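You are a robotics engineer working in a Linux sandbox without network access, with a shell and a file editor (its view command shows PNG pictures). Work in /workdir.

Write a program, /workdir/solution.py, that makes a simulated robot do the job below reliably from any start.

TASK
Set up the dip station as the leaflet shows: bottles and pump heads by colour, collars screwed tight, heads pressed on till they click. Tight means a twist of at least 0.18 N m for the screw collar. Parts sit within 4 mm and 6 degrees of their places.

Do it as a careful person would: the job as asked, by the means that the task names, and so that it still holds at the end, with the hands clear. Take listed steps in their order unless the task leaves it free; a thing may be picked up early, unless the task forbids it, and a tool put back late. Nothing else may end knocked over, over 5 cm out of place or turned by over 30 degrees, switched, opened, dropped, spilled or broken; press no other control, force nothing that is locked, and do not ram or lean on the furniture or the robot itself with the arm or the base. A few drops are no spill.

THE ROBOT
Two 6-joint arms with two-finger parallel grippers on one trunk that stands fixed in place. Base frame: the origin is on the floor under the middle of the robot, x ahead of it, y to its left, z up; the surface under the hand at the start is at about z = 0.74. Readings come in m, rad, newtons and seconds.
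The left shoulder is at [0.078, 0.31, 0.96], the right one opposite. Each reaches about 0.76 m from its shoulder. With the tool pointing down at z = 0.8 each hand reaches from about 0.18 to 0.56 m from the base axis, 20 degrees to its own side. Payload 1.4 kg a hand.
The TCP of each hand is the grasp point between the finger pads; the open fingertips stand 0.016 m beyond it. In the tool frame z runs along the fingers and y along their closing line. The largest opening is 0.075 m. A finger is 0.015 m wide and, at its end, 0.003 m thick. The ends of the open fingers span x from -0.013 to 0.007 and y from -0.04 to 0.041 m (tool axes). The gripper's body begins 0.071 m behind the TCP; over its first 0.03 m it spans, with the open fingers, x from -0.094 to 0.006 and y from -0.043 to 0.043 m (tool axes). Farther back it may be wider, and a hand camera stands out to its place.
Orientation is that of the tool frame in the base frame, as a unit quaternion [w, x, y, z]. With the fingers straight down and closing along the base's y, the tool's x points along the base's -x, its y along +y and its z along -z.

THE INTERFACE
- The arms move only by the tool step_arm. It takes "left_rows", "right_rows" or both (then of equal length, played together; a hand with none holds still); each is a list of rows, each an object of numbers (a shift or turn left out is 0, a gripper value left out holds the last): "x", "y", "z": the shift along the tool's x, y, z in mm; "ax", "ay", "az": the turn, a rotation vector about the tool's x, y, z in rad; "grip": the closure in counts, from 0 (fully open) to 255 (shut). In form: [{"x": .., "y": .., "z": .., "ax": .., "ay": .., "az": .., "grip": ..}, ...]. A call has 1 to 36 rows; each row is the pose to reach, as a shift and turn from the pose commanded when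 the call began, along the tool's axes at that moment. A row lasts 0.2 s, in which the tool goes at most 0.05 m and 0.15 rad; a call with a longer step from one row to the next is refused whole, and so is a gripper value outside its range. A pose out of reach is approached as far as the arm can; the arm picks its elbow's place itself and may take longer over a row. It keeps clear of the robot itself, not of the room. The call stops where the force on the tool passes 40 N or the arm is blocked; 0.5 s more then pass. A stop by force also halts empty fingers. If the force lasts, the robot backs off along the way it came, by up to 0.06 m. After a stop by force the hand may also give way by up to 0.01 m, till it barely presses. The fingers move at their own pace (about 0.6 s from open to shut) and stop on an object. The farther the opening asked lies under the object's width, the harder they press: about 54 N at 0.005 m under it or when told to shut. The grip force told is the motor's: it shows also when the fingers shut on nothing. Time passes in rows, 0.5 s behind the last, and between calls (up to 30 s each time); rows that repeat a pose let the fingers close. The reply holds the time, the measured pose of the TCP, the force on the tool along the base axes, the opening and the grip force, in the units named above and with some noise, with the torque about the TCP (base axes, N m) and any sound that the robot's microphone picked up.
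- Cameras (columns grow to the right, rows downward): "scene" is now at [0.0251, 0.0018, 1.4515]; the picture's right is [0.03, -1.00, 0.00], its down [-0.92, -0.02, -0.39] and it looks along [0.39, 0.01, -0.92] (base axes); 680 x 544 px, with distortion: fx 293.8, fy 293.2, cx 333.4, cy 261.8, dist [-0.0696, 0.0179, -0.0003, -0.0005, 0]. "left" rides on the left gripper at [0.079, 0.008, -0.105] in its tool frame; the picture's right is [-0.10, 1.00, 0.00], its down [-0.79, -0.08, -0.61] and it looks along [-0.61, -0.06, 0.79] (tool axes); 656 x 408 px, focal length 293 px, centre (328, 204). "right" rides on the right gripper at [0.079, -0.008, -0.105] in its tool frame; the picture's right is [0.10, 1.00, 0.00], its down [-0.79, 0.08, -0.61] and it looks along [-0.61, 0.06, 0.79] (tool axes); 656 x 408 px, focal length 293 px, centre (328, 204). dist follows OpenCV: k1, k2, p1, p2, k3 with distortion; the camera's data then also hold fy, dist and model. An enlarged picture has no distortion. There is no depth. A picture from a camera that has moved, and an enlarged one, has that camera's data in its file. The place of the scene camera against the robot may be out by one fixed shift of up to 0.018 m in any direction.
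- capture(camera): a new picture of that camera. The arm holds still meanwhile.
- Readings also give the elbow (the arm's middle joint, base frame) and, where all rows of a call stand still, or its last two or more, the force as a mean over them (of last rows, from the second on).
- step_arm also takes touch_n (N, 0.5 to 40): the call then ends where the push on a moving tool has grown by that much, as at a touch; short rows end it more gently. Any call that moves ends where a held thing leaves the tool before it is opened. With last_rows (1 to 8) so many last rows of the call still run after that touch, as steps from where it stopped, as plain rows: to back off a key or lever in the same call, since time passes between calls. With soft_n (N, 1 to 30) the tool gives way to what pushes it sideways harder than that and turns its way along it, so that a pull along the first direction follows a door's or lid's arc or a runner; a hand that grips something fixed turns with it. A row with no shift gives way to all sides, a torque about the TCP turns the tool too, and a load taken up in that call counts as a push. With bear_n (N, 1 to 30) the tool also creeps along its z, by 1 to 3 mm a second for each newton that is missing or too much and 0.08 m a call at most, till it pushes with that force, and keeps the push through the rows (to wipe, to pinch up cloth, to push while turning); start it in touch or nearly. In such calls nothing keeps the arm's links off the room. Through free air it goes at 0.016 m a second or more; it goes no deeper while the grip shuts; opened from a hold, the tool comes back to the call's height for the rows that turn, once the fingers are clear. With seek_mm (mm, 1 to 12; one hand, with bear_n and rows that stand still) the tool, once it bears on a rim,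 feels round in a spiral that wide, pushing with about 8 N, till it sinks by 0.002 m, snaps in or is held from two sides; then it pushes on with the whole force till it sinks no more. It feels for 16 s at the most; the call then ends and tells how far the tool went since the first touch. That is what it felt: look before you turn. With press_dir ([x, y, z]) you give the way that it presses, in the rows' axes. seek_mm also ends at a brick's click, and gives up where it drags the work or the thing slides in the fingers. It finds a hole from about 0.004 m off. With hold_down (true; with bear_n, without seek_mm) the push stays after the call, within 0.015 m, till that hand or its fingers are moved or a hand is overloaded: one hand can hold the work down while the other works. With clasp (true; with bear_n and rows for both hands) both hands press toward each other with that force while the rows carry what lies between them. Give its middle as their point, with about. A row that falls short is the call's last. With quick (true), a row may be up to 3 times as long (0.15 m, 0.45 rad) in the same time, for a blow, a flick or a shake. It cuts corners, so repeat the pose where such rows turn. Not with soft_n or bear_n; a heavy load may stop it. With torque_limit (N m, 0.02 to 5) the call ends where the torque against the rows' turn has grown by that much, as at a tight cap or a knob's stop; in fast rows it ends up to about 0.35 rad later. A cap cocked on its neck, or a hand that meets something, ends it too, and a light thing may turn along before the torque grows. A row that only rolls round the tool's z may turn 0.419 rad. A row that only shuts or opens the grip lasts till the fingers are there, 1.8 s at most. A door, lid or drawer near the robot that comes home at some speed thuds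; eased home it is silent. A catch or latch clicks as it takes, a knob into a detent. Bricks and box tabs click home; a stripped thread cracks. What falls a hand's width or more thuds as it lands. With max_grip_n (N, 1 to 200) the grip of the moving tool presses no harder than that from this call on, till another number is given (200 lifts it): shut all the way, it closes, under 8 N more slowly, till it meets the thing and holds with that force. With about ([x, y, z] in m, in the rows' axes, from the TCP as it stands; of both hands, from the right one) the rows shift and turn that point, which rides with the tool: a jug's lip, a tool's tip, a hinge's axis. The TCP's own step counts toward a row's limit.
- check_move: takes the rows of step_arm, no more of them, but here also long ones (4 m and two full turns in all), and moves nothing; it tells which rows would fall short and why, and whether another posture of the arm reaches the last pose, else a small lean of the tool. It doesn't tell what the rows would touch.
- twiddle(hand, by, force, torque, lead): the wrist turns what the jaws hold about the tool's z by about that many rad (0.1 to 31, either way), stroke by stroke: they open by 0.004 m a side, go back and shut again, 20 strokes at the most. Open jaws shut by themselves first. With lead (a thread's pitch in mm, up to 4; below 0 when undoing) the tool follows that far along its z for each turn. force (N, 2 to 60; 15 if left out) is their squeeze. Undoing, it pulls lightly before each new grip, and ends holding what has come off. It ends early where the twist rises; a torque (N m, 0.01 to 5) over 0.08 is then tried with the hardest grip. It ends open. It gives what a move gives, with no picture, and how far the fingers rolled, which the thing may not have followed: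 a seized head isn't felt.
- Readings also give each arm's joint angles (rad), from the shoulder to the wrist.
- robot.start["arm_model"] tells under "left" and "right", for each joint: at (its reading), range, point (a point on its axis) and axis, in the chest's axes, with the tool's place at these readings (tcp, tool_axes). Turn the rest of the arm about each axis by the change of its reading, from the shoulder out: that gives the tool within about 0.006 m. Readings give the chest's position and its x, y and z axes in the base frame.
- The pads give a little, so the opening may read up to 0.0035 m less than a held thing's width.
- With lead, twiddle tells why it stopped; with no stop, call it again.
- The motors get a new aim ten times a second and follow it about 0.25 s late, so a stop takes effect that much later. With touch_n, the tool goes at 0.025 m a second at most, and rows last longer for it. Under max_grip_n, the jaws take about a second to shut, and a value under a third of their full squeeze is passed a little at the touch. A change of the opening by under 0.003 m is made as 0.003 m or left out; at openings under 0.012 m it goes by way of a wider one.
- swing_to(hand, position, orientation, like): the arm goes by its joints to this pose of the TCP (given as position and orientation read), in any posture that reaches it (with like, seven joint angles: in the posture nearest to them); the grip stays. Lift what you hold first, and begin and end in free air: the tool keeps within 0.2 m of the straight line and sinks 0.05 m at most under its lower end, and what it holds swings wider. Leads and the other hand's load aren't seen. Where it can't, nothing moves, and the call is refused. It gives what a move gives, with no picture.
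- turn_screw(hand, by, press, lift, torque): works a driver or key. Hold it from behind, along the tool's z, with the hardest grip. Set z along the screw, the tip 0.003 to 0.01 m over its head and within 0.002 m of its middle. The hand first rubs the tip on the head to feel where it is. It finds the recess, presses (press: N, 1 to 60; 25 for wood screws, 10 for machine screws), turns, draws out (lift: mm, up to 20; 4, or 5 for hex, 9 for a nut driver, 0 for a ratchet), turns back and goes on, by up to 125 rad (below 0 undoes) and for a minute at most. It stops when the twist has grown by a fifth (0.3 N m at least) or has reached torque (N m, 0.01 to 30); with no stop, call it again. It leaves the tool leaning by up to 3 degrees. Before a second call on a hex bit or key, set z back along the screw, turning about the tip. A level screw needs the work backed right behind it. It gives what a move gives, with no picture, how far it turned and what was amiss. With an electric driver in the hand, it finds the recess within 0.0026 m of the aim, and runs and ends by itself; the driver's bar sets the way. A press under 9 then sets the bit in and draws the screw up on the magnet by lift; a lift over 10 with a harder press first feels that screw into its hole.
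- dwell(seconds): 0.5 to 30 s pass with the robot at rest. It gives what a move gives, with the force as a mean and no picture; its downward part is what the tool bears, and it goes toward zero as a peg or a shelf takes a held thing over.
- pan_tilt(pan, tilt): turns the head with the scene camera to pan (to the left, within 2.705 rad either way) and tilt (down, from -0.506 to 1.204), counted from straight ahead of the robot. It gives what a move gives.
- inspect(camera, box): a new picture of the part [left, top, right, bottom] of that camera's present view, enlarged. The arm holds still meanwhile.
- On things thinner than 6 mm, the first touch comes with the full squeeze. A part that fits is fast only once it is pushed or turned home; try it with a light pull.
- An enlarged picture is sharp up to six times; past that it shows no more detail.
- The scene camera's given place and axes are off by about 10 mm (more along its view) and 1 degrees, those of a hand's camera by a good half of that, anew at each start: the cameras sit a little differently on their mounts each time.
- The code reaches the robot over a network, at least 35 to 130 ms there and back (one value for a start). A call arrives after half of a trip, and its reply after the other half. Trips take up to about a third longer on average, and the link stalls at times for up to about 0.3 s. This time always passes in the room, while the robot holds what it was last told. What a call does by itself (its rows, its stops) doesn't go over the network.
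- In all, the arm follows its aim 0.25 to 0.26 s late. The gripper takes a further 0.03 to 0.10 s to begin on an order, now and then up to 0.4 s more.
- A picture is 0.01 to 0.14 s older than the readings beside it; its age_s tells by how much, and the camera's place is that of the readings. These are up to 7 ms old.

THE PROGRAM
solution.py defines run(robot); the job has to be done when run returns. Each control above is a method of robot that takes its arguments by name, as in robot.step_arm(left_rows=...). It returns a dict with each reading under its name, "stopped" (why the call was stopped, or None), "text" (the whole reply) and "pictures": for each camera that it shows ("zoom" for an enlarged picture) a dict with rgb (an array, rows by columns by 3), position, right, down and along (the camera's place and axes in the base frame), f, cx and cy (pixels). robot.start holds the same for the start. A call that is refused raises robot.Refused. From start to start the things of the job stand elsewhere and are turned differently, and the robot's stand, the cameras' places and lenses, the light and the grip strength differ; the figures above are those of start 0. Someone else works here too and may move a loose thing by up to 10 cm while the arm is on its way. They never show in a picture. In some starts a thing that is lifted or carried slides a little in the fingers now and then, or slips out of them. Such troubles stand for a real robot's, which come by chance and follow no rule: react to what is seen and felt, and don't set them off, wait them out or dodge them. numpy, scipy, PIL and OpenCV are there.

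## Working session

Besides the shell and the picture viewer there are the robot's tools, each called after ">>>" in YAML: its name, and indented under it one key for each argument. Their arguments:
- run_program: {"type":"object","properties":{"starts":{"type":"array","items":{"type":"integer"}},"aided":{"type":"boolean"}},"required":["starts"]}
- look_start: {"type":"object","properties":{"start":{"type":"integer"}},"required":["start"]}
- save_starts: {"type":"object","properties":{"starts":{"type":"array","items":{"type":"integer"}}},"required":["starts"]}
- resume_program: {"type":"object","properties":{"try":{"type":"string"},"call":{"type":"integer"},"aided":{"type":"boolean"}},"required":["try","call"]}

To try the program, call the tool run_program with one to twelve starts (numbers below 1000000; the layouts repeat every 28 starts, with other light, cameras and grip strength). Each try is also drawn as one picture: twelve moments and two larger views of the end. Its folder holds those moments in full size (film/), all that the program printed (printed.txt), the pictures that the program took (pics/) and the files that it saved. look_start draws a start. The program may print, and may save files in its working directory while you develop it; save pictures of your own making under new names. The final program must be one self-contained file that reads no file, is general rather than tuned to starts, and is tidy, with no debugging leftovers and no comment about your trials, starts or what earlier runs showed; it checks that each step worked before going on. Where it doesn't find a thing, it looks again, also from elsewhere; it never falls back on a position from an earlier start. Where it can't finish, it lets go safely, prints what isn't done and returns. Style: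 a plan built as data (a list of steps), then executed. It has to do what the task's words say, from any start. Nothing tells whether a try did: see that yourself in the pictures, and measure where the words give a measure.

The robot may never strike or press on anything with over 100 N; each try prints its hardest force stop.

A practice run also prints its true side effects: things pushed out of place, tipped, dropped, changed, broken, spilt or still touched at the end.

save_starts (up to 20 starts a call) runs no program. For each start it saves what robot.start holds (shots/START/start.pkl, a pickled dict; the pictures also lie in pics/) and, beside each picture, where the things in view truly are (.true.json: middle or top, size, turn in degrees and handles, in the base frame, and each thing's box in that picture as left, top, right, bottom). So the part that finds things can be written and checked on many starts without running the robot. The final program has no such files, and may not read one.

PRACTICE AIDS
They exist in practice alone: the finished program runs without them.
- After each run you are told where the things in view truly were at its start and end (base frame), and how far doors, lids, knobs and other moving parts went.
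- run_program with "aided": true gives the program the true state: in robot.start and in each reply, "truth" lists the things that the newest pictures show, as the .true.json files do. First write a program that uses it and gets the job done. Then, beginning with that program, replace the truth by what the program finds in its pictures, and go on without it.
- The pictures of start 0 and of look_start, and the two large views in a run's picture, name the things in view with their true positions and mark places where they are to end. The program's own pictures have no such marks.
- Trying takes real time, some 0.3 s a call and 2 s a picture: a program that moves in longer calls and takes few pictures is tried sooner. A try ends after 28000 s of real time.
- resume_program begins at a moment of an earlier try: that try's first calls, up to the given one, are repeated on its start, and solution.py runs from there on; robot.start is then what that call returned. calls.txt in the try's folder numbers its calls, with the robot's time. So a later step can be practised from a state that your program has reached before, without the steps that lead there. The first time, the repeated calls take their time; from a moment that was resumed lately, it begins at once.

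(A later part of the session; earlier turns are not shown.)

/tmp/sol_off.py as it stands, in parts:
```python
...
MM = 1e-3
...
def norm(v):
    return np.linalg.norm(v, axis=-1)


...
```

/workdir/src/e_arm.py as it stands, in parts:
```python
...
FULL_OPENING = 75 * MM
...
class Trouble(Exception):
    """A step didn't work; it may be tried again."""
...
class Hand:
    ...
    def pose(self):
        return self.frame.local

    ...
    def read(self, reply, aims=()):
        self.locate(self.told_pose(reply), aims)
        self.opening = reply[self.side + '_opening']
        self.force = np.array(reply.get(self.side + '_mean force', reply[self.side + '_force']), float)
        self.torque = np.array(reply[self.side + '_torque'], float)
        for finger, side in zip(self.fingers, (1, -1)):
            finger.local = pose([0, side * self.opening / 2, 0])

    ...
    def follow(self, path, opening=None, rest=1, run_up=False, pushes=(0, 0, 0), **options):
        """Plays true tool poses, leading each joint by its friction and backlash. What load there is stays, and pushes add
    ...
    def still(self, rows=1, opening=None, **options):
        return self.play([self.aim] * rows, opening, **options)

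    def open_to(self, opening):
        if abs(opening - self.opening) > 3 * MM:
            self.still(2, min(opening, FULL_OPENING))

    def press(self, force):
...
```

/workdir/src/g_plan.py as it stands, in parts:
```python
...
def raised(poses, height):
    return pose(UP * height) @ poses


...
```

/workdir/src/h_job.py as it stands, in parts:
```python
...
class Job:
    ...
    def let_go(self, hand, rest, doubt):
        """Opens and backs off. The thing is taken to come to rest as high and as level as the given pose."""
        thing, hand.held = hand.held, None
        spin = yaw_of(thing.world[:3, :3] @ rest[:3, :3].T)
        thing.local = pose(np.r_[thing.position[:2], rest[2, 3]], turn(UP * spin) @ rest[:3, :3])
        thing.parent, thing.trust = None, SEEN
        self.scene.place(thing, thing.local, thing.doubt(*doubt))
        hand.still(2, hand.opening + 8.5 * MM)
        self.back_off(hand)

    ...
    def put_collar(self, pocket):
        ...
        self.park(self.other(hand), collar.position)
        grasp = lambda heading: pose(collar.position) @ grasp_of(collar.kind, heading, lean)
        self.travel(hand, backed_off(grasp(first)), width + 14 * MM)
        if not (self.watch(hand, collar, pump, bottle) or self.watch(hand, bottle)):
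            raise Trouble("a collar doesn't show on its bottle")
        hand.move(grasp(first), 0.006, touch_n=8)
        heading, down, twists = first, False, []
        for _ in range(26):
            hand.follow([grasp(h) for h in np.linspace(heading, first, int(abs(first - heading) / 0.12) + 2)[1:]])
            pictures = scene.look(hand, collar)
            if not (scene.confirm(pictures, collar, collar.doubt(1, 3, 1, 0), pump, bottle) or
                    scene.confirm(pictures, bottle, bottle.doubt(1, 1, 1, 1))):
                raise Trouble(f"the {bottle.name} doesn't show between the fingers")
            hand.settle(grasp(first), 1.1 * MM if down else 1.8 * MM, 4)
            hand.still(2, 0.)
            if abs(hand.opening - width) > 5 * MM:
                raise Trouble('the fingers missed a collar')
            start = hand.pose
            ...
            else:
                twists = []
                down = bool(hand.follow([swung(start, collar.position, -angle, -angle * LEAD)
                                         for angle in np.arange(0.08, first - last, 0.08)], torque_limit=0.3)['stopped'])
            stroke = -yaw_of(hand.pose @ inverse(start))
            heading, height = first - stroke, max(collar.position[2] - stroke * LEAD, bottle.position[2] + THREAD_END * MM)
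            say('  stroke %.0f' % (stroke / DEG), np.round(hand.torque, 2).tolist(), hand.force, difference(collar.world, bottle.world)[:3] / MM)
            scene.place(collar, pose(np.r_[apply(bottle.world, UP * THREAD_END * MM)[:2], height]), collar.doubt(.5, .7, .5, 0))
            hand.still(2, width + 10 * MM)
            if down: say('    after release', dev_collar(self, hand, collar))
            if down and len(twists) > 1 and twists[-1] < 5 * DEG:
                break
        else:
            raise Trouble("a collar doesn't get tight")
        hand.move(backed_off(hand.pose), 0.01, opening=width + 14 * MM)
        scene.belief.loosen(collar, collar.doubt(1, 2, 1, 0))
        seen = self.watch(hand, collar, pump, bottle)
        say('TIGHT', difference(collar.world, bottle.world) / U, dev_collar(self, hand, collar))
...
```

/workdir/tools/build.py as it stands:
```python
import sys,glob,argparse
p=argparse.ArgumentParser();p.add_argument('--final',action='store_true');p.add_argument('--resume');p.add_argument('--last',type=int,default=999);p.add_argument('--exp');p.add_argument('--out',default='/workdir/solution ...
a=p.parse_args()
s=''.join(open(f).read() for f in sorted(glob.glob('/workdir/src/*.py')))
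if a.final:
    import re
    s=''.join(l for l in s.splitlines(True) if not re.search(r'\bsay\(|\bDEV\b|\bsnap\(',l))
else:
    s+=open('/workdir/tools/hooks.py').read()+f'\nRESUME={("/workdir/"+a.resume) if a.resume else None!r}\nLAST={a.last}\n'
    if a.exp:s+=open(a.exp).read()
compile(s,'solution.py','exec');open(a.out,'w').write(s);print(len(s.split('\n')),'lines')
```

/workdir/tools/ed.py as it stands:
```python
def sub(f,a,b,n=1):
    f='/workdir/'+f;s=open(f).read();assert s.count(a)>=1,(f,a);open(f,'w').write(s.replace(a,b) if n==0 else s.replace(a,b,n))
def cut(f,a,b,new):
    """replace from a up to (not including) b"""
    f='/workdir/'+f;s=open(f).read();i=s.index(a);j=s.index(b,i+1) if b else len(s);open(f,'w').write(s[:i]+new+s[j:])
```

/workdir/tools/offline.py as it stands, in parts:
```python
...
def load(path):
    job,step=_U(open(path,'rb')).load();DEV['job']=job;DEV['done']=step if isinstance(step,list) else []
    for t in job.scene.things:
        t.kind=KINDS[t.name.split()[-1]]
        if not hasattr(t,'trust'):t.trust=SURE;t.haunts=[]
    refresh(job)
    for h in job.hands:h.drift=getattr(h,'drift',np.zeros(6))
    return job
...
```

View /tmp/m.png

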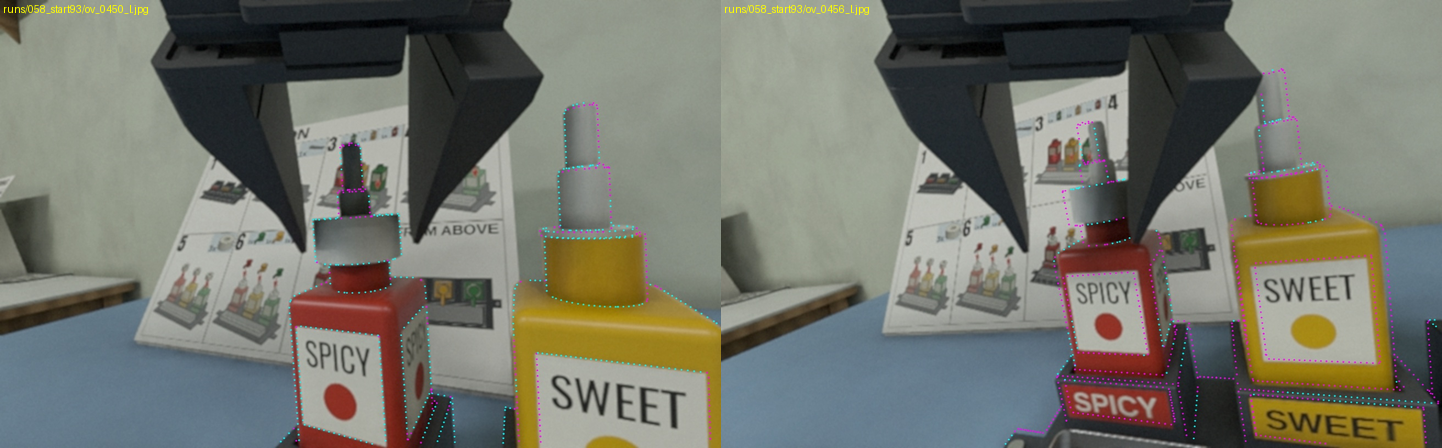

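```bash
cd /workdir && cat > /tmp/e.py <<'E'
exec(open('tools/ed.py').read())
sub('src/h_job.py','''            hand.follow([grasp(h) for h in np.linspace(heading, first, int(abs(first - heading) / 0.12) + 2)[1:]])
''','''            back = np.linspace(heading, first, int(abs(first - heading) / 0.12) + 2)
            hand.follow([raised(grasp(h), 4 * MM) for h in back[:-1] if h != first] + [grasp(first)])
            if norm(hand.pose[:3, 3] - grasp(first)[:3, 3]) > 14 * MM:
                raise Trouble(f'the fingers caught on the {bottle.name}')
''')
sub('src/h_job.py','''            hand.still(2, width + 10 * MM)
            if down: say''','''            hand.open_to(width + 10 * MM)
            if down: say''')
sub('src/h_job.py','        hand.still(2, hand.opening + 8.5 * MM)\n','        hand.open_to(hand.opening + 8.5 * MM)\n')
sub('src/e_arm.py','''        if abs(opening - self.opening) > 3 * MM:
            self.still(2, min(opening, FULL_OPENING))
''','''        """Brings the fingers to an opening. A stop by force halts them, and then it is asked for again."""
        for _ in range(3):
            if abs(opening - self.opening) < 3 * MM or not self.still(2, min(opening, FULL_OPENING))['stopped']:
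                break
''')
E
python /tmp/e.py; cat > /tmp/t3.py <<'E'
import pickle,numpy as np,glob
# distance between the end of each return swing and the pose at the grip after it
d=[]
for run in glob.glob('runs/05[78]_start*'):
    L=pickle.load(open(run+'/log.pkl','rb'))
    for i,l in enumerate(L):
        if 'torque_limit' in l['args']:
            j=i
            while L[j]['name']!='capture':j-=1
            d.append((np.linalg.norm(L[j]['pose'][:3,3]-L[i-1]['pose'][:3,3])*1e3,run,l['call']))
d.sort();print(len(d),np.percentile([x[0] for x in d],[50,90,99]),d[-6:])
E
python /tmp/t3.py; python tools/build.py --resume runs/058_start92/ck_0097.pkl --last 4; cat runs/058_start92/calls.txt | head -3
```

```text
356 [ 1.87023059  5.2090496  10.61877478] [(np.float64(9.59655245066456), 'runs/057_start85', 529), (np.float64(10.263370329557684), 'runs/058_start90', 478), (np.float64(11.053157997407228), 'runs/057_start86', 642), (np.float64(11.439754857505116), 'runs/057_start86', 648), (np.float64(11.966273712434736), 'runs/058_start96', 732), (np.float64(12.580245051810403), 'runs/057_start69', 409)]
2349 lines
1 1.7 s step_arm
2 1.8 s capture
3 3.1 s step_arm
```

```bash
cd /workdir && sed -i 's/grasp(first)\[:3, 3\]) > 14 \* MM/grasp(first)[:3, 3]) > 18 * MM/' src/h_job.py && python tools/build.py --resume runs/058_start92/ck_0097.pkl --last 4
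```

```text
2349 lines
```

>>> resume_program:
  try: "058_start92"
  call: 97
  aided: true

```text
start 92: the program ran to its end; ended at 434 s after 96 calls; force stops 0; side effects: none; picture: runs/059_start92/film.png
truly, at the start (base frame, m): drip pan middle [0.412, 0.22, 0.752], turned -83.0 degrees; red dip bottle middle [0.686, 0.201, 0.801], turned -87.0 degrees; pump middle [0.628, -0.24, 0.826], turned -90.0 degrees; yellow dip bottle middle [0.535, 0.243, 0.801], turned -69.0 degrees; pump middle [0.628, -0.3, 0.826], turned -90.0 degrees; green dip bottle middle [0.584, 0.395, 0.801], turned -70.0 degrees; pump middle [0.628, -0.36, 0.826], turned -90.0 degrees; screw collar middle [0.516, -0.211, 0.749], turned -64.0 degrees; red pump head middle [0.367, -0.214, 0.752], turned -147.0 degrees; screw collar middle [0.538, -0.275, 0.749], turned -88.0 degrees; yellow pump head middle [0.467, -0.4, 0.752], turned 169.0 degrees; screw collar middle [0.555, -0.394, 0.749], turned -90.0 degrees; green pump head middle [0.445, -0.068, 0.752], turned -151.0 degrees
truly, at the end (base frame, m): drip pan middle [0.539, 0.0, 0.758], turned 90.0 degrees; red dip bottle middle [0.686, 0.201, 0.801], turned -87.0 degrees; pump middle [0.628, -0.24, 0.826], turned -90.0 degrees; yellow dip bottle middle [0.535, 0.243, 0.801], turned -69.0 degrees; pump middle [0.628, -0.3, 0.826], turned -90.0 degrees; green dip bottle middle [0.584, 0.395, 0.801], turned -70.0 degrees; pump middle [0.628, -0.36, 0.826], turned -90.0 degrees; screw collar middle [0.516, -0.211, 0.749], turned -64.0 degrees; red pump head middle [0.367, -0.214, 0.752], turned -147.0 degrees; screw collar middle [0.538, -0.275, 0.749], turned -88.0 degrees; yellow pump head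 middle [0.467, -0.4, 0.752], turned 169.0 degrees; screw collar middle [0.555, -0.394, 0.749], turned -90.0 degrees; green pump head middle [0.42, -0.037, 0.752], turned -165.0 degrees; leaflet middle [0.843, 0.333, 0.873], turned -92.0 degrees
```

```bash
cd /workdir && tools/lg.sh runs/059_start92 | cut -c1-150; cat src/a_math.py src/b_solid.py src/c_models.py
```

```text
[97 0s] STEP 3 put the drip pan into its recess
[97 0s] RESCUE pan left w 50 tool z [-0.16, -0.46, -0.87] slant 0.18 [ 0.  42.  24.5]
[115 248s] RELEASE pan [304.7  38.5 740.8] tilt 0 lean 32
[127 274s] TRACK pan [302.7  38.  765. ]
[135 293s] IDENTIFIED pan 51 of 121 0.89 613 c0.66 True tilt 0 [-309.5   44.5    0.1] err [-1.5 -1.5  0.1] yaw 0.1 tilt 0
[135 293s] HOP pan left lean 0 False [440. 120. 740.] tilt 0>0
[162 380s] HOP pan left lean 40 True [542.3 -16.1 745.7] tilt 0>0
[193 434s] STEP 4 put the middle bottle into its pocket
from collections import namedtuple
from copy import copy
from itertools import permutations, product

import cv2
import numpy as np
from scipy.linalg import block_diag
from scipy.ndimage import distance_transform_edt, gaussian_filter
from scipy.spatial import ConvexHull
from scipy.spatial.transform import Rotation

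MM = 1e-3
DEG = np.pi / 180
UP = np.array([0., 0., 1.])


# ---------------------------------------------------------------- poses

def turn(vector):
    return Rotation.from_rotvec(np.asarray(vector, float)).as_matrix()


def turn_vector(matrix):
    return Rotation.from_matrix(matrix).as_rotvec()


def pose(position=(0, 0, 0), axes=None):
    out = np.eye(4)
    out[:3, 3] = position
    if axes is not None:
        out[:3, :3] = axes
    return out


def upright(position, yaw=0.):
    return pose(position, turn(UP * yaw))


def inverse(p):
    return pose(-p[:3, :3].T @ p[:3, 3], p[:3, :3].T)


def apply(p, points):
    return np.asarray(points) @ p[:3, :3].T + p[:3, 3]


def nudged(p, change):
    """A pose shifted by change[:3] and turned about its own origin by change[3:] (outer axes)."""
    return pose(p[:3, 3] + change[:3], turn(change[3:]) @ p[:3, :3])


def shifted(p, shift):
    return pose(p[:3, 3] + shift, p[:3, :3])


def difference(a, b):
    """The change that nudges b into a."""
    return np.r_[a[:3, 3] - b[:3, 3], turn_vector(a[:3, :3] @ b[:3, :3].T)]


def tool_axes(heading, lean):
    """Fingers pointing down, leaning out by `lean` toward `heading`, closing along a level line."""
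    return turn(UP * heading) @ turn([0, -lean, 0]) @ np.diag([-1., 1., -1.])


def yaw_of(p):
    return np.arctan2(p[1, 0] - p[0, 1], p[0, 0] + p[1, 1])


def tilt_of(p):
    return np.arccos(np.clip(p[2, 2], -1, 1))


def wrap(angle, period=2 * np.pi):
    return (angle + period / 2) % period - period / 2


def norm(v):
    return np.linalg.norm(v, axis=-1)


def unit(v):
    return v / np.maximum(norm(v), 1e-12)[..., None]


# ---------------------------------------------------------------- shapes

PAINTS = ('any', 'hole', 'table', 'finger', 'black', 'red', 'yellow', 'green', 'white', 'wood', 'steel')
TELLING = range(PAINTS.index('black'), len(PAINTS))


class Solid:
    """A convex piece of one paint, from its corner points in mm. Its edges are looked for unless it is mute.
    A telltale piece is the only one that shows how its thing is turned."""

    def __init__(self, points, paint, mute=False, telltale=False):
        points = np.asarray(points, float) * MM
        hull = ConvexHull(points)
        self.points = points[hull.vertices]
        self.paint, self.mute, self.telltale = PAINTS.index(paint), mute, telltale
        _, first = np.unique(np.round(hull.equations * [1e4, 1e4, 1e4, 1e5]), axis=0, return_index=True)
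        self.planes = hull.equations[first]
        self.low, self.high = points.min(0), points.max(0)
        self.centre = (self.low + self.high) / 2
        self.radius = norm(points - self.centre).max()
        face = np.repeat(np.arange(len(hull.simplices)), 3)
        other = hull.neighbors.ravel()
        ends = np.stack([np.roll(hull.simplices, -k, 1).ravel() for k in (1, 2)], 1)
        left, right = hull.equations[face, :3], hull.equations[other, :3]
        keep = (face < other) & (np.sum(left * right, 1) < 1 - 1e-7)
        self.edges = np.hstack([points[ends[:, 0]], points[ends[:, 1]], left, right])[keep]


def box(x, y, z, paint, **options):
    return Solid([(a, b, c) for a in x for b in y for c in z], paint, **options)


def lathe(profile, paint, sides=24, at=(0, 0), **options):
    """A round piece from (radius, height) pairs."""
    angles = np.arange(sides) * 2 * np.pi / sides
    grow = 2 / (1 + np.cos(np.pi / sides))
    return Solid([(at[0] + grow * r * np.cos(a), at[1] + grow * r * np.sin(a), z)
                  for r, z in profile for a in angles], paint, **options)


def rounded_box(x, y, z, radius, paint, bevels=(0, 0), **options):
    """A box with round upright edges, whose lower and upper edges are rounded by the bevels."""
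    steps = np.radians([0, 30, 60, 90])
    rings = [(radius - bevel * (1 - np.cos(a)), level + inward * bevel * (1 - np.sin(a)))
             for level, inward, bevel in zip(z, (1, -1), bevels) for a in steps]
    points = [(cx + sx * r * np.cos(a), cy + sy * r * np.sin(a), height) for r, height in rings for a in steps
              for sx, cx in ((-1, x[0] + radius), (1, x[1] - radius)) for sy, cy in ((-1, y[0] + radius), (1, y[1] - radius))]
    return Solid(np.unique(np.round(points, 6), axis=0), paint, **options)


def walls(x, y, z, thickness, paint, **options):
    """Four walls whose outer faces span x and y."""
    return [box((x[0], x[0] + thickness), y, z, paint, **options), box((x[1] - thickness, x[1]), y, z, paint, **options),
            box(x, (y[0], y[0] + thickness), z, paint, **options), box(x, (y[1] - thickness, y[1]), z, paint, **options)]


class Frame:
    """A place, given in its parent's axes, and the solids that ride on it."""

    def __init__(self, name, solids=(), local=None, parent=None):
        self.name, self.solids, self.parent = name, list(solids), parent
        self.local = np.eye(4) if local is None else local

    @property
    def world(self):
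        return self.local if self.parent is None else self.parent.world @ self.local

    @property
    def position(self):
        return self.world[:3, 3]

    def chain(self):
        return [self] + (self.parent.chain() if self.parent else [])

    def hand_to(self, parent):
        world = self.world
        self.parent = parent
        self.local = world if parent is None else inverse(parent.world) @ world


def cast(frames, eye, rays):
    """What each unit ray from the eye meets first: distance, normal, paint, frame and solid numbers."""
    count = len(rays)
    distance, normal = np.full(count, np.inf), np.zeros((count, 3))
    paint, owner, piece = np.zeros(count, int), np.full(count, -1), np.full(count, -1)
    for i, frame in enumerate(frames):
        world = frame.world
        origin, local = apply(inverse(world), eye), rays @ world[:3, :3]
        for j, solid in enumerate(frame.solids):
            to_centre = solid.centre - origin
            gap = to_centre @ to_centre - solid.radius ** 2
            near = np.flatnonzero(local @ to_centre > np.sqrt(gap)) if gap > 0 else np.arange(count)
            if not len(near):
                continue
            height = solid.planes[:, :3] @ origin + solid.planes[:, 3]
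            slope = local[near] @ solid.planes[:, :3].T
            slope[np.abs(slope) < 1e-12] = 1e-12
            along = -height / slope
            entries = np.where(slope < 0, along, -np.inf)
            face = entries.argmax(1)
            enter = entries[np.arange(len(near)), face]
            hit = (enter > 0) & (enter <= np.where(slope > 0, along, np.inf).min(1)) & (enter < distance[near] - 1e-7)
            near = near[hit]
            distance[near], normal[near] = enter[hit], solid.planes[face[hit], :3] @ world[:3, :3].T
            paint[near], owner[near], piece[near] = solid.paint, i, j
    return distance, normal, paint, owner, piece


def gaps(frames, points, cap=0.06):
    """How far each point is from the nearest solid at least, up to a cap."""
    out = np.full(len(points), cap)
    for frame in frames:
        local = apply(inverse(frame.world), points)
        low, high = np.min([s.low for s in frame.solids], 0), np.max([s.high for s in frame.solids], 0)
        close = np.flatnonzero(np.all((local > low - cap) & (local < high + cap), 1))
        local = local[close]
        for solid in frame.solids:
            near = np.all((local > solid.low - cap) & (local < solid.high + cap), 1)
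            gap = (local[near] @ solid.planes[:, :3].T + solid.planes[:, 3]).max(1)
            out[close[near]] = np.minimum(out[close[near]], gap)
    return out


def skin(solids, spacing):
    """Points along the solids' edges, about this far apart."""
    edges = np.vstack([solid.edges for solid in solids])
    points = np.vstack([np.linspace(e[:3], e[3:6], int(norm(e[3:6] - e[:3]) / spacing) + 2) for e in edges])
    return points[np.unique(np.round(points / spacing), axis=0, return_index=True)[1]]


# ---------------------------------------------------------------- the things of the job (mm, origin at the foot)

COLOURS = ('red', 'yellow', 'green')
POCKET_Y = (85, 0, -85)
RACK_Y = (60, 0, -60)
PLATE_TOP, POCKET_TOP, RECESS_X, RECESS_TOP = 6, 46.3, -67.7, 14
NECK_TOP, FLANGE, BARREL_TOP, STEM_TOP, RACK_TOP = 122, 110, 132, 152, 120
THREAD_START, THREAD_END, SOCKET = 116, 110, 10
LEAD = 3 * MM / (2 * np.pi)
TWIST, FIRM_TWIST = 0.58, 0.36


def station_solids(labels):
    solids = [box((-104.8, 35.3), (-134.9, 134.9), (0, PLATE_TOP), 'black'),
              box((-47.3, -22.6), (-157, 157), (0, 3), 'black'),
              *walls((RECESS_X - 29.5, RECESS_X + 29.5), (-114.4, 114.4), (PLATE_TOP, RECESS_TOP), 4, 'black')]
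    for y, colour in zip(POCKET_Y, labels):
        solids += walls((-30.5, 30.5), (y - 30.5, y + 30.5), (PLATE_TOP, POCKET_TOP), 6, 'black')
        solids.append(box((-30.7, -29.5), (y - 26.2, y + 26.2), (26, 44.4), colour))
    return solids


def bottle_solids(colour):
    return [rounded_box((-24, 24), (-24, 24), (0, 102), 5.4, colour, bevels=(1, 5)),
            lathe([(13.3, 102), (13.3, NECK_TOP)], colour), lathe([(9.2, 121), (9.2, 122.05)], 'hole'),
            box((-24.2, 24.2), (-18.1, 18.1), (49.6, 90.4), 'white'), box((-18.1, 18.1), (-24.2, 24.2), (49.6, 90.4), 'white')]


def head_solids(colour):
    """The spout points along -x."""
    cap = [(14, 20.5), (14.7, 20.8), (15, 21.5), (15, 23), (14.7, 23.7), (14, 24)]
    return [lathe([(12.9, 0), (12.9, 21)], colour), lathe(cap, colour), lathe([(4.8, -.05), (4.8, 1)], 'hole', 16),
            rounded_box((-47.8, 0), (-3.5, 3.5), (14, 20.8), 1.3, colour, bevels=(1.2, 1.2), telltale=True),
            rounded_box((-47.8, -41), (-3.4, 3.4), (8.7, 14.3), 1.3, colour, bevels=(1.2, 1.2))]


RACK = [box((-35, 35), (-100, 100), (0, 3.9), 'wood'), box((-21.7, 21.7), (-99.8, 99.8), (111.8, 119.6), 'wood'),
        *(box((-21.7, 21.7), (side * 90.2, side * 99.8), (3.9, 119.6), 'wood') for side in (-1, 1))]
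PUMP = [lathe([(3, 0), (3, 69.3)], 'white', 12), lathe([(3, 69.3), (7.9, 79.5), (7.9, FLANGE)], 'white'),
        lathe([(13, FLANGE), (13, 111.8)], 'white'), lathe([(6.9, 111.8), (6.9, BARREL_TOP - 1), (6, BARREL_TOP)], 'white'),
        lathe([(4.45, BARREL_TOP), (4.45, STEM_TOP - 1), (3.6, STEM_TOP)], 'white', 16)]
COLLAR = [lathe([(18.9, 0), (18.9, 18)], 'white'), lathe([(7.5, 17), (7.5, 18.05)], 'hole'), lathe([(14.5, -.05), (14.5, 1)], 'hole')]
PAN = [rounded_box((-25, 25), (-110, 110), (0, 24), 6, 'steel', bevels=(5, 0))]
OPEN_PAN = [box((-24, 24), (-109, 109), (0, 4), 'steel', mute=True), *walls((-25, 25), (-110, 110), (4, 24), 2, 'steel', mute=True)]
PALM = [box((-94, 2), (-43, 43), (-101, -70), 'finger', mute=True)]

# A pinch closes on a middle across a width, from some headings or else along the thing's axis; the tips reach past the middle.
# One far from the thing's weight is worth less.
Pinch = namedtuple('Pinch', 'middle width headings reaches worth', defaults=(np.arange(0, 360, 15), (7, 3), 1))
SQUARE = (0, 90, 180, 270)
PINCHES = {'pan': [Pinch((0, y, 21), 50, (90, 270)) for y in (-40, 0, 40)],
           'bottle': [*(Pinch((0, 0, z), 48, SQUARE, (15, 0)) for z in (25, 55, 85)), Pinch((0, 0, 112), 26.6)],
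           'pump': [Pinch((0, 0, 125.5), 13.8), Pinch((0, 0, 92), 15.8), Pinch((0, 0, 144), 8.9),
                    *(Pinch((0, 0, z), 6, reaches=(3.5,), worth=0.3 + z / 200) for z in (12, 55))],
           'collar': [*(Pinch((0, 0, z), 37.6) for z in (5.5, 12.5)), Pinch((0, 0, 9), 18, None, (5, -6))],
           'head': [*(Pinch((0, 0, z), 28) for z in (5, 9, 15)), Pinch((0, 0, 12), 24, None, (5, -3)),
                    Pinch((-16.4, 0, 18), 62.8, (90, 270), (3,)), Pinch((-27, 0, 17.4), 7, (0, 180)),
                    Pinch((-29, 0, 17.4), 7, None, (6, 3), 0.6)]}

# period: the turn after which a thing looks the same. To be fitted, it is pinched across a width, at one height from its top
# side and at another from below, from some headings, with its axis through a point of the tool. Fallen, a side is down.
# The pan is pinched short of its axis and with little lean, so that the far finger's thick part goes between two pockets.
Kind = namedtuple('Kind', 'period width height low headings point sides short lean', defaults=(0, np.pi))
TIP, ALL_ROUND = np.array([-3, 0, 9]) * MM, np.arange(0, 360, 15)
KINDS = {'station': Kind(360, 0, 0, 0, (), TIP, ()), 'rack': Kind(180, 0, 0, 0, (), TIP, ()),
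         'pan': Kind(180, 50 * MM, 21 * MM, 21 * MM, (90, 270), TIP, (), 15 * MM, 40 * DEG),
         'bottle': Kind(90, 48 * MM, 78 * MM, 60 * MM, SQUARE, np.array([-4, 0, 1]) * MM, [(1, 0, 0)]),
         'pump': Kind(15, 13.8 * MM, 125.5 * MM, 125.5 * MM, ALL_ROUND, TIP, [(1, 0, -.09)]),
         'collar': Kind(15, 37.6 * MM, 12.5 * MM, 5.5 * MM, ALL_ROUND, TIP, [(1, 0, 0), (0, 0, 1)]),
         'head': Kind(360, 28 * MM, 15 * MM, 9 * MM, ALL_ROUND, TIP, [(-.22, .97, -.095), (-.22, -.97, -.095), (0, 0, 1)])}


def finger_solids(side, with_bar):
    """One finger in tool axes, its pad at y = 0; side is the sign of y in which it opens."""
    knee = [(6.5, .5, -12.7), (6.5, 6.9, -12.7), (-29.2, .5, -12.7), (-29.2, 4.5, -12.7)]
    tip = [(5.9, .5, 14), (5.9, 2.8, 14), (-5.9, .5, 16), (-5.9, 1.8, 16), (3, .5, 16), (3, 1.8, 16),
           (-11.9, .5, 9.8), (-11.9, 2.5, 9.8)]
    root = [(6.5, 3.5, -51.2), (6.5, 22.8, -51.2), (-58.8, 2.3, -51.2), (-58.8, 12.5, -51.2),
            (6.5, 3.5, -60), (6.5, 23, -60), (-65.6, 2.3, -60), (-65.6, 14.5, -60)]
    return [*(Solid(np.array(points) * [1, side, 1], 'finger') for points in (tip + knee, knee + root)),
            box((-70, 7.5), (-36 * side * with_bar, 24 * side), (-76 if with_bar else -63, -58), 'finger', mute=True)]


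# Each paint's range of redness, blueness and brightness against the grey fingers, and how sharply that range ends.
SHADES = {'table': ((-.24, .1, 3.9), (-.12, .24, 5.5), (.04, .04, .2)),
          'black': ((-.09, -.05, 2.3), (.03, .1, 4.5), (.04, .04, .2)),
          'finger': ((-.07, -.05, 2.5), (.04, .08, 4.6), (.04, .04, .2)),
          'red': ((.6, -.45, 3), (2, .3, 5.2), (.2, .2, .2)),
          'yellow': ((.12, -2.8, 3), (.5, -.65, 5.3), (.08, .2, .2)),
          'green': ((-1.4, -1, 3), (-.4, -.2, 5.1), (.12, .1, .2)),
          'white': ((-.06, -.13, 4.3), (.07, .05, 5.8), (.04, .04, .2)),
          'steel': ((-.2, -.2, 3.5), (.08, .2, 5.8), (.04, .04, .2)),
          'wood': ((.13, -.55, 3.6), (.35, -.22, 5.2), (.06, .08, .2))}
SHADE_LOW, SHADE_HIGH, SHADE_SLACK = (
    np.array([SHADES.get(paint, ((-9,) * 3, (9,) * 3, (1,) * 3))[k] for paint in PAINTS], float) for k in range(3))
FINGER_BRIGHTNESS = 4.25
```

```bash
cd /workdir && cat src/d_vision.py
```

```text
# ---------------------------------------------------------------- pictures

class Picture:
    """A camera picture that rides on a frame whose axes are right, down and along."""

    def __init__(self, data, frame, gripper, tint):
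        self.frame, self.gripper, self.tint = frame, gripper, tint
        self.f, self.centre = data['f'], np.array([data['cx'], data['cy']]) - 0.5
        self.raw = np.asarray(data['rgb'])
        self.size = np.array(self.raw.shape[1::-1])
        self.rgb = cv2.GaussianBlur(self.raw.astype(np.float32), (0, 0), 0.8)
        self.slopes = [cv2.Scharr(self.rgb, cv2.CV_32F, *d, scale=1 / 32) for d in ((1, 0), (0, 1))]

    def project(self, points):
        local = apply(inverse(self.frame.world), points)
        return local[..., :2] * self.f / np.maximum(local[..., 2:], 1e-3) + self.centre, local[..., 2]

    def rays(self, pixels):
        local = np.hstack([(pixels - self.centre) / self.f, np.ones((len(pixels), 1))])
        return unit(local) @ self.frame.world[:3, :3].T

    def inside(self, pixels, margin=2):
        return np.all((pixels >= margin) & (pixels <= self.size - 1 - margin), -1)

    def shows(self, points, margin=-30):
        pixels, depth = self.project(points)
        return np.any(self.inside(pixels, margin) & (depth > 0))

    def covered(self, frames):
        """A mask of the pixels that these frames' solids cover."""
        mask = np.zeros(self.raw.shape[:2], np.uint8)
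        for frame in frames:
            for solid in frame.solids:
                pixels, depth = self.project(apply(frame.world, solid.points))
                if np.sum(depth > 0.005) > 2:
                    cv2.fillConvexPoly(mask, cv2.convexHull(pixels[depth > 0.005].round().astype(np.int32)), 1)
        return mask


def sample(image, pixels):
    pixels = np.asarray(pixels, np.float32)
    flat = pixels.reshape(-1, 2)
    rows = -(-len(flat) // 1024)
    padded = np.resize(flat, (rows, 1024, 2))
    values = cv2.remap(image, padded, None, cv2.INTER_LINEAR, borderMode=cv2.BORDER_REPLICATE)
    return values.reshape(rows * 1024, -1)[:len(flat)].reshape(*pixels.shape[:-1], -1)


def shade(rgb):
    """Redness, blueness and brightness, all as logarithms."""
    r, g, b = np.moveaxis(np.log(rgb + 10.), -1, 0)
    return np.stack([r - g, b - g, (r + g + b) / 3], -1)


def likeness(shades, paint):
    """How well each shade suits its paint, from 0 to 1."""
    off = np.maximum(np.maximum(SHADE_LOW[paint] - shades, shades - SHADE_HIGH[paint]), 0) / SHADE_SLACK[paint]
    return np.exp(-0.5 * np.sum(off ** 2, -1))


def outline(picture, frames, wanted, spacing=4.):
    """Points on the wanted frames' visible edges, with their picture normals and the paint on both sides."""
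    eye = picture.frame.position
    frames = frames + picture.gripper
    found = [(np.zeros((0, 3)), np.zeros((0, 2)), np.zeros(0, int), np.zeros(0, int))]
    for i, frame in enumerate(frames):
        pieces = [j for j, solid in enumerate(frame.solids) if not solid.mute]
        if frame not in wanted or not pieces:
            continue
        world = frame.world
        edges = np.vstack([frame.solids[j].edges for j in pieces])
        piece = np.concatenate([np.full(len(frame.solids[j].edges), j) for j in pieces])
        sight = apply(inverse(world), eye) - edges[:, :3]
        left, right = np.sum(edges[:, 6:9] * sight, 1) > 0, np.sum(edges[:, 9:] * sight, 1) > 0
        sharp = np.sum(edges[:, 6:9] * edges[:, 9:], 1) < np.cos(40 * DEG)
        keep = (left != right) | (sharp & left & right)
        a, b, piece = apply(world, edges[keep, :3]), apply(world, edges[keep, 3:6]), piece[keep]
        (pa, da), (pb, db) = picture.project(a), picture.project(b)
        length = np.where((da > 0.015) & (db > 0.015), np.minimum(norm(pb - pa), 900), 0)
        total = np.cumsum(length)
        marks = np.arange(spacing / 2, total[-1] if len(total) else 0, spacing)
        k = np.searchsorted(total, marks)
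        share = np.clip((marks - total[k]) / np.maximum(length[k], 1e-9) + 1, 0, 1)
        tangent = unit(pb - pa)[k]
        found.append((a[k] + (b - a)[k] * share[:, None], tangent[:, ::-1] * [1, -1], np.full(len(k), i), piece[k]))
    points, normals, owner, piece = (np.concatenate(part) for part in zip(*found))
    pixels, _ = picture.project(points)
    keep = picture.inside(pixels, 3)
    points, normals, owner, piece, pixels = points[keep], normals[keep], owner[keep], piece[keep], pixels[keep]
    if not len(points):
        return None
    rays = picture.rays(np.vstack([pixels + side * normals for side in (-0.7, 0.7, -3, 3)]))
    distance, normal, paint, hit_owner, hit_piece = (
        v.reshape(4, len(points), *v.shape[1:]) for v in cast(frames, eye, rays))
    own = (hit_owner[:2] == owner) & (hit_piece[:2] == piece)
    reach = norm(points - eye)
    step = 1.5 * MM + 5 * reach / picture.f
    unhidden = np.all(own | (distance[:2] > reach - step), 0)
    differs = (paint[0] != paint[1]) | (np.sum(normal[0] * normal[1], 1) < 0.8) | \
        (np.abs(np.minimum(distance[0], 9) - np.minimum(distance[1], 9)) > 3 * step)
    finger = PAINTS.index('finger')
    own_paint = np.where(own[0], paint[0], paint[1])
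    clear = np.where(own_paint == finger, paint[0] != paint[1], ~np.any((paint == finger) & (distance < reach - 8 * MM), 0))
    keep = own.any(0) & unhidden & differs & clear
    sides = np.where(paint[:2] == paint[2:], paint[:2], 0).T
    if not keep.any():
        return None
    solid = (100 * owner + piece)[keep]
    return dict(points=points[keep], pixels=pixels[keep], normals=normals[keep], sides=sides[keep], piece=piece[keep],
                owner=np.array(frames)[owner[keep]], plain=(paint[0] == paint[1])[keep], trust=np.bincount(solid)[solid] ** -.5)


def edge_candidates(picture, edge, reach, count=4):
    """For each outline point, the likeliest real edges along its normal: offsets in pixels and weights."""
    offsets = np.arange(-reach - 3, reach + 4.)
    normals = edge['normals'][:, None]
    tangents = normals[..., ::-1] * [1, -1]
    line = edge['pixels'][:, None] + offsets[:, None] * normals
    lines = np.stack([line + k * tangents for k in (-1.3, 0, 1.3)])
    gx, gy, rgb = (sample(image, lines).mean(0) for image in (*picture.slopes, picture.rgb))
    across = norm(gx * normals[..., :1] + gy * normals[..., 1:])
    along = norm(gx * tangents[..., :1] + gy * tangents[..., 1:])
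    before, here, after = across[:, 2:-4], across[:, 3:-3], across[:, 4:-2]
    shades = shade(rgb) - picture.tint
    suits = likeness(shades[:, 1:-5], edge['sides'][:, :1]) * likeness(shades[:, 5:-1], edge['sides'][:, 1:])
    suits = np.maximum(suits, likeness(shades[:, :-6], edge['sides'][:, :1]) * likeness(shades[:, 6:], edge['sides'][:, 1:]))
    floor = (1.2 + 0.02 * rgb[:, 3:-3].mean(-1)) * np.where(edge['plain'], 1, 1.8)[:, None]
    weight = here ** 2 / (here ** 2 + floor ** 2) * (here ** 2 / (here ** 2 + along[:, 3:-3] ** 2 + 1e-6)) ** 6
    weight *= (0.03 + 0.97 * suits) * ((here >= before) & (here > after)) * picture.inside(line[:, 3:-3])
    fine = offsets[3:-3] + 0.5 * (before - after) / np.minimum(before - 2 * here + after, -1e-6)
    best = np.argsort(-weight, 1)[:, :count]
    weight = np.take_along_axis(weight, best, 1)
    return np.where(weight > 0, np.take_along_axis(fine, best, 1), 0), weight


def edge_jacobian(picture, edge, free):
    """How far each outline point moves along its normal when the free frames are nudged."""
    axes = picture.frame.world[:3, :3]
    local = apply(inverse(picture.frame.world), edge['points'])
    flat = edge['normals'] * picture.f / local[:, 2:]
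    pull = np.c_[flat, -np.sum(flat * local[:, :2], 1) / local[:, 2]] @ axes.T
    jacobian = np.zeros((len(pull), 6 * len(free)))
    for k, frame in enumerate(free):
        carried = np.zeros(len(pull))
        for owner in set(edge['owner']):
            carried[edge['owner'] == owner] = frame in owner.chain()
        carried -= frame in picture.frame.chain()
        jacobian[:, 6 * k:6 * k + 6] = carried[:, None] * np.c_[pull, np.cross(edge['points'] - frame.position, pull)]
    return jacobian


def spread(shift, angle):
    """Square root of a pose's covariance, from mm and degrees (one number or one for each axis)."""
    return np.diag(np.r_[np.ones(3) * shift * MM, np.ones(3) * angle * DEG])


class Fit:
    """Moves the free frames, within the root of their covariance, till the wanted edges lie on those in the pictures."""

    STRAY = 0.15

    def __init__(self, pictures, frames, wanted, free, root):
        self.pictures, self.frames, self.wanted, self.free, self.root = pictures, frames, wanted, free, root
        self.first = [frame.local for frame in free]
        self.turns = [np.eye(3) if f.parent is None else f.parent.world[:3, :3] for f in free]
        self.state = np.zeros(len(root))
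        self.random = np.random.default_rng(0)
        if not self.measure(3):
            return
        reach = int(min(3 * np.percentile(norm(self.jacobian), 80), 50))
        for width in [w for w in (reach, reach // 2, reach // 4) if w > 4] + [4, 3]:
            if not self.measure(width):
                break
            step = self.explore(width) if width > 4 else np.zeros_like(self.state)
            self.move(self.settle(step, (2., 1.4, 1., 1., .9, .9)) if width > 3 else self.finish())

    def measure(self, width):
        parts = []
        for picture in self.pictures:
            edge = outline(picture, self.frames, self.wanted)
            if edge:
                parts.append((edge_jacobian(picture, edge, self.free) @ self.root,
                              *edge_candidates(picture, edge, width), edge['owner'], edge['trust']))
        self.owner, self.agreement, self.covariance = [], np.zeros(0), np.eye(len(self.state))
        if parts:
            self.jacobian, self.offsets, self.weights, self.owner, self.trust = (np.concatenate(part) for part in zip(*parts))
        return bool(parts)

    def explore(self, width):
        """The best of many random steps, drawn ever more narrowly."""
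        pick = self.random.permutation(len(self.offsets))[:500]
        jacobian, grid = self.jacobian[pick], np.arange(-width - 6, width + 6.5, 0.5)
        size = len(self.state)
        normal = jacobian.T @ jacobian / len(pick)
        best = np.zeros((1, size))
        for blur, scatter, count in ((max(width / 6, 1.5), width * .7, 2500), (max(width / 10, 1.3), width / 4, 1500),
                                     (1.2, width / 9, 1000)):
            table = np.log(self.STRAY + np.max(self.weights[pick, :, None] * np.exp(
                -0.5 * ((grid - self.offsets[pick, :, None]) / blur) ** 2), 1))
            root = np.linalg.cholesky(np.linalg.inv(np.eye(size) * (width / scatter) ** 2 / 3 + normal / scatter ** 2))
            steps = np.vstack([best, best[self.random.integers(len(best), size=count)] +
                               self.random.normal(size=(count, size)) @ root.T])
            cells = np.clip(((steps @ jacobian.T - grid[0]) * 2 + .5).astype(int), 0, len(grid) - 1)
            score = table[np.arange(len(pick)), cells].sum(1) * 0.4 - 0.5 * np.sum((steps + self.state) ** 2, 1)
            best = steps[np.argsort(-score)[:12]]
        settled = [self.settle(step, (2., 1.4, 1., 1.)) for step in [*best[:6], np.zeros(size)]]
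        return max(settled, key=self.merit)

    def merit(self, step):
        misses = self.offsets - (self.jacobian @ step)[:, None]
        match = np.max(self.weights * np.exp(-0.5 * misses ** 2), 1)
        return 0.4 * np.log(self.STRAY + match).sum() - 0.5 * np.sum((step + self.state) ** 2)

    def solve(self, step, blur, trust=1.):
        """The step that best meets the edges near those of the given step, and its information matrix."""
        near = self.weights * np.exp(-0.5 * ((self.offsets - (self.jacobian @ step)[:, None]) / blur) ** 2)
        share = near * np.reshape(trust, (-1, 1)) / (near.sum(1, keepdims=True) + self.STRAY) / blur ** 2
        normal = (self.jacobian.T * share.sum(1)) @ self.jacobian + np.eye(len(step))
        return np.linalg.solve(normal, self.jacobian.T @ np.sum(share * self.offsets, 1) - self.state), normal

    def settle(self, step, blurs):
        for blur in blurs:
            step, _ = self.solve(step, blur)
        return step

    def finish(self):
        """The last step, in which the points of one solid count for less: gloss and shadow shift whole edges."""
        step = self.settle(np.zeros_like(self.state), (.9,) * 3)
        self.agreement = np.max((self.weights > 0.15) * (np.abs(self.offsets - (self.jacobian @ step)[:, None]) < 1.4), 1)
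        step, normal = self.solve(step, .9, self.trust)
        self.covariance = np.linalg.inv(normal)
        return step

    def move(self, step):
        self.state = self.state + step
        changes = (self.root @ self.state).reshape(-1, 6)
        for frame, first, axes, change in zip(self.free, self.first, self.turns, changes):
            frame.local = nudged(first, np.r_[axes.T @ change[:3], axes.T @ change[3:]])

    def undo(self):
        for frame, first in zip(self.free, self.first):
            frame.local = first

    def support(self, frame=None):
        """The share of the outline (of one frame, or of all) that was found, and how many points that is."""
        found = self.agreement[[frame in (None, owner) for owner in self.owner]]
        return found.sum() / max(len(found), 1), int(found.sum())

    def weakest(self):
        """The share of the outline that was found, counted for the level shift of the last frame that it backs least."""
        if not len(self.owner):
            return 0.
        pull = np.linalg.solve(self.root.T, self.jacobian.T)[-6:-4] * MM
        found, whole = (pull * self.agreement) @ pull.T, pull @ pull.T
        return np.linalg.eigvals(np.linalg.solve(whole + 1e-3 * np.eye(2), found)).real.min()


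def paint_match(picture, frames, thing):
    """How well the colours suit a thing where it should show, how well the table beside it, and how much of it shows.
    A telltale piece has to suit by itself, unless it lies in deep shadow."""
    pixels, depth = picture.project(apply(thing.world, thing.skin))
    low, high = pixels[depth > 0.005].min(0, initial=1e4), pixels[depth > 0.005].max(0, initial=-1e4)
    grid = np.random.default_rng(0).random((900, 2)) * (high - low + 16) + low - 8
    eye, rays = picture.frame.position, picture.rays(grid)
    whole = np.sum(cast([thing], eye, rays)[3] == 0)
    _, _, paint, owner, piece = cast([thing] + [f for f in frames + picture.gripper if f is not thing], eye, rays)
    shades = shade(sample(picture.rgb, grid)) - picture.tint
    suits, table = likeness(shades, paint), likeness(shades, PAINTS.index('table'))
    shows, beside = (owner == 0) & picture.inside(grid), (paint == PAINTS.index('table')) & picture.inside(grid)
    if not shows.any():
        return 0., 0., 0.
    pieces = [suits[shows & (piece == k) & (shades[:, 2] > 3.5)] for k, solid in enumerate(thing.solids) if solid.telltale]
    match = min(suits[shows].mean(), 2 * (1 - table[shows].mean()), *(0.4 + part.mean() for part in pieces if len(part) > 20))
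    DEV.setdefault('pieces', []).append((DEV['calls'], thing.name, suits[shows].mean(), min([part.mean() for part in pieces if len(part) > 20], default=1)))
    return match, table[beside].sum() / (beside.sum() + 5), shows.sum() / whole


def paint_marks(picture, solids, place):
    """Points on a thing at this place with the paint that shows there, and points just beside it with paint -1."""
    model, eye = Frame('', solids, place), picture.frame.position
    corners = apply(place, np.vstack([solid.points for solid in solids]))
    sight = unit(corners.mean(0) - eye)
    right = unit(np.cross(sight, UP + 0.01))
    across = np.array([right, np.cross(sight, right)])
    flat = (corners - corners.mean(0)) @ across.T
    step = np.sqrt(np.prod(np.ptp(flat, axis=0)) / 160)
    grid = np.stack(np.meshgrid(*(np.arange(low - 2.5 * step, high + 2.5 * step, step)
                                  for low, high in zip(flat.min(0), flat.max(0)))), -1)
    rays = unit(corners.mean(0) + grid.reshape(-1, 2) @ across - eye)
    distance, _, paint, owner, _ = cast([model], eye, rays)
    gap, nearest = distance_transform_edt((owner < 0).reshape(grid.shape[:2]), return_indices=True)
    distance = distance[np.ravel_multi_index(nearest, grid.shape[:2]).ravel()]
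    keep = np.where(owner < 0, np.abs(gap.ravel() - 2) < 0.5, paint != PAINTS.index('hole'))
    return (eye + rays * distance[:, None] - place[:3, 3])[keep], np.where(owner < 0, -1, paint)[keep]


def scan(picture, solids, rests, known, centre, span, count=3):
    """The likeliest poses, by colour, of a thing that lies in one of these rests within a span round a centre."""
    cell, level, border = 4 * MM, 8 * MM, 64
    shades = shade(picture.rgb) - picture.tint
    open_view = 1 - picture.covered(known + picture.gripper)
    table = likeness(shades, PAINTS.index('table'))
    contrast = {paint: likeness(shades, paint) - table for paint in {s.paint for s in solids if s.paint in TELLING}}
    contrast[-1] = -np.max(list(contrast.values()), 0)
    contrast = {paint: (image * open_view).astype(np.float32) for paint, image in contrast.items()}
    sx, sy = (np.asarray(span) / cell).astype(int)
    cells = np.stack(np.meshgrid(np.arange(-sx - border, sx + border + 1), np.arange(-sy - border, sy + border + 1),
                                 [0], indexing='ij'), -1)[:, :, 0] * cell + centre
    layers, scores = {}, []
    for rest in rests:
        marks, paints = paint_marks(picture, solids, shifted(rest, centre))
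        score = np.zeros((2 * sx + 1, 2 * sy + 1), np.float32)
        for mark, paint in zip(marks + rest[:3, 3], paints):
            if paint in contrast:
                key = paint, round(mark[2] / level)
                if key not in layers:
                    pixels, depth = picture.project(cells + UP * key[1] * level)
                    layers[key] = sample(contrast[paint], pixels)[..., 0] * picture.inside(pixels) * (depth > 0)
                i, j = np.clip(np.round(mark[:2] / cell).astype(int) + border, 0, 2 * border)
                weight = 0.3 / np.sum(paints < 0) if paint < 0 else 0.7 / np.sum(paints >= 0)
                score += weight * layers[key][i:i + 2 * sx + 1, j:j + 2 * sy + 1]
        scores.append(score)
    scores, found = np.array(scores), []
    for _ in range(count):
        k, i, j = np.unravel_index(scores.argmax(), scores.shape)
        if scores[k, i, j] < 0.25:
            break
        found.append(shifted(rests[k], cells[i + border, j + border]))
        scores[k, max(i - 5, 0):i + 6, max(j - 5, 0):j + 6] = 0
    return found


def surface(solids, count=200):
    """Points spread over the outside of some solids, with their normals and paints."""
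    model = Frame('', [solid for solid in solids if solid.paint in TELLING])
    corners, random, hits = np.vstack([solid.points for solid in solids]), np.random.default_rng(0), []
    centre, radius = corners.mean(0), norm(corners - corners.mean(0)).max()
    for eye in centre + unit(random.normal(size=(100, 3))):
        rays = unit(centre + random.uniform(-radius, radius, (500, 3)) - eye)
        distance, normal, paint, owner, _ = cast([model], eye, rays)
        hits.append(np.c_[eye + rays * np.minimum(distance, 9)[:, None], normal, paint][owner == 0])
    hits = np.vstack(hits)
    apart, chosen = np.full(len(hits), np.inf), []
    for _ in range(count):
        chosen.append(apart.argmax())
        apart = np.minimum(apart, norm(hits[:, :3] - hits[chosen[-1], :3]))
    return hits[chosen, :3], hits[chosen, 3:6], hits[chosen, 6].astype(int)


class Trace:
    """A picture that is kept while its camera moves on, and the paint in it that the known frames don't explain.
    White doesn't count within a broad patch, as of the leaflet or a wall."""

    def __init__(self, picture, frames):
        self.picture = picture = copy(picture)
        picture.frame, *picture.gripper = (Frame('', f.solids, f.world) for f in (picture.frame, *picture.gripper))
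        shades = shade(picture.rgb[::2, ::2]) - picture.tint
        pixels = np.stack(np.meshgrid(*(np.arange(0., size, 2) for size in picture.size)), -1).reshape(-1, 2)
        distance, _, expected = (v.reshape(*shades.shape[:2], -1).squeeze()
                                 for v in cast(frames + picture.gripper, picture.frame.position, picture.rays(pixels))[:3])
        likes = np.array([likeness(shades, paint) for paint in range(len(PAINTS))], np.float32)
        likes[PAINTS.index('any')] = 0.8
        near = [cv2.dilate((expected == paint).astype(np.uint8), np.ones((3, 3))) for paint in range(len(PAINTS))]
        self.distance, self.gains = distance, likes - np.maximum(np.max(likes * near, 0), 0.3)
        table, window = PAINTS.index('table'), np.ones([int(0.085 * picture.f) | 1] * 2)
        strange = np.isin(expected, [PAINTS.index('any'), table]) & (likes[table] < 0.5)
        broad = cv2.dilate((cv2.blur(strange.astype(np.float32), window.shape) > 0.85).astype(np.uint8), window)
        self.gains[PAINTS.index('white'), broad > 0] = -0.3

    def evidence(self, points, paints, normals=None):
        """For each point, from -1 to 1, how much speaks for this paint there; nothing does where it would be hidden."""
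        pixels, depth = self.picture.project(points)
        columns, rows = np.moveaxis(np.clip(pixels / 2 + 0.5, 0, np.array(self.distance.shape[::-1]) - 1).astype(int), -1, 0)
        sight = self.picture.frame.position - points
        reach = norm(sight)
        shows = self.picture.inside(pixels) & (depth > 0) & (reach < self.distance[rows, columns] + 2 * MM)
        facing = 1 if normals is None else 4 * np.maximum(np.sum(normals * sight, -1), 0) / reach
        return self.gains[paints, rows, columns] * shows * facing


def guess_poses(traces, solids, rests, obstacles, spot):
    """Poses of a thing that touches a spot, turned as in one of its rests or in any way, from the likeliest by colour on."""
    (points, normals, paints), random = surface(solids), np.random.default_rng(0)
    middle = points.mean(0)
    points, axes = points - middle, np.concatenate([np.array(rests)[:, :3, :3], Rotation.random(600, random).as_matrix()])
    placed = lambda used: points[:used] @ axes.swapaxes(-1, -2) + centres[..., None, :]
    axes = np.repeat(axes[:, None], 30, 1)
    centres = spot - 0.8 * (axes @ random.choice(points, axes.shape[:2])[..., None])[..., 0]
    for kept, used, scatter in zip((240, 160, 120, 100, 90, 80, 70, 60), (50, 80, 120, *[200] * 5), np.geomspace(1, .15, 8)):
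        turned = normals[:used] @ axes.swapaxes(-1, -2)
        scores = np.mean([trace.evidence(placed(used), paints[:used], turned).mean(-1) for trace in traces], 0)
        if used > 80:
            gap = gaps(obstacles, placed(40).reshape(-1, 3), 0.02).reshape(*scores.shape, -1).min(-1)
            scores -= 20 * np.maximum(-gap - MM, 0) + 10 * np.maximum(gap - 5 * MM, 0)
        order = np.argsort(-scores.max(1))[:kept]
        axes, centres = (v[order, scores[order].argmax(1), None] for v in (axes, centres))
        steps = random.normal(size=(kept, 30, 6)) * scatter * np.repeat([7 * MM, 0.07], 3) * (np.arange(30) > 0)[:, None]
        axes, centres = turn(steps[..., 3:].reshape(-1, 3)).reshape(kept, 30, 3, 3) @ axes, centres + steps[..., :3]
    return [place @ pose(-middle) for place in map(pose, centres[:, 0], axes[:, 0])]
```

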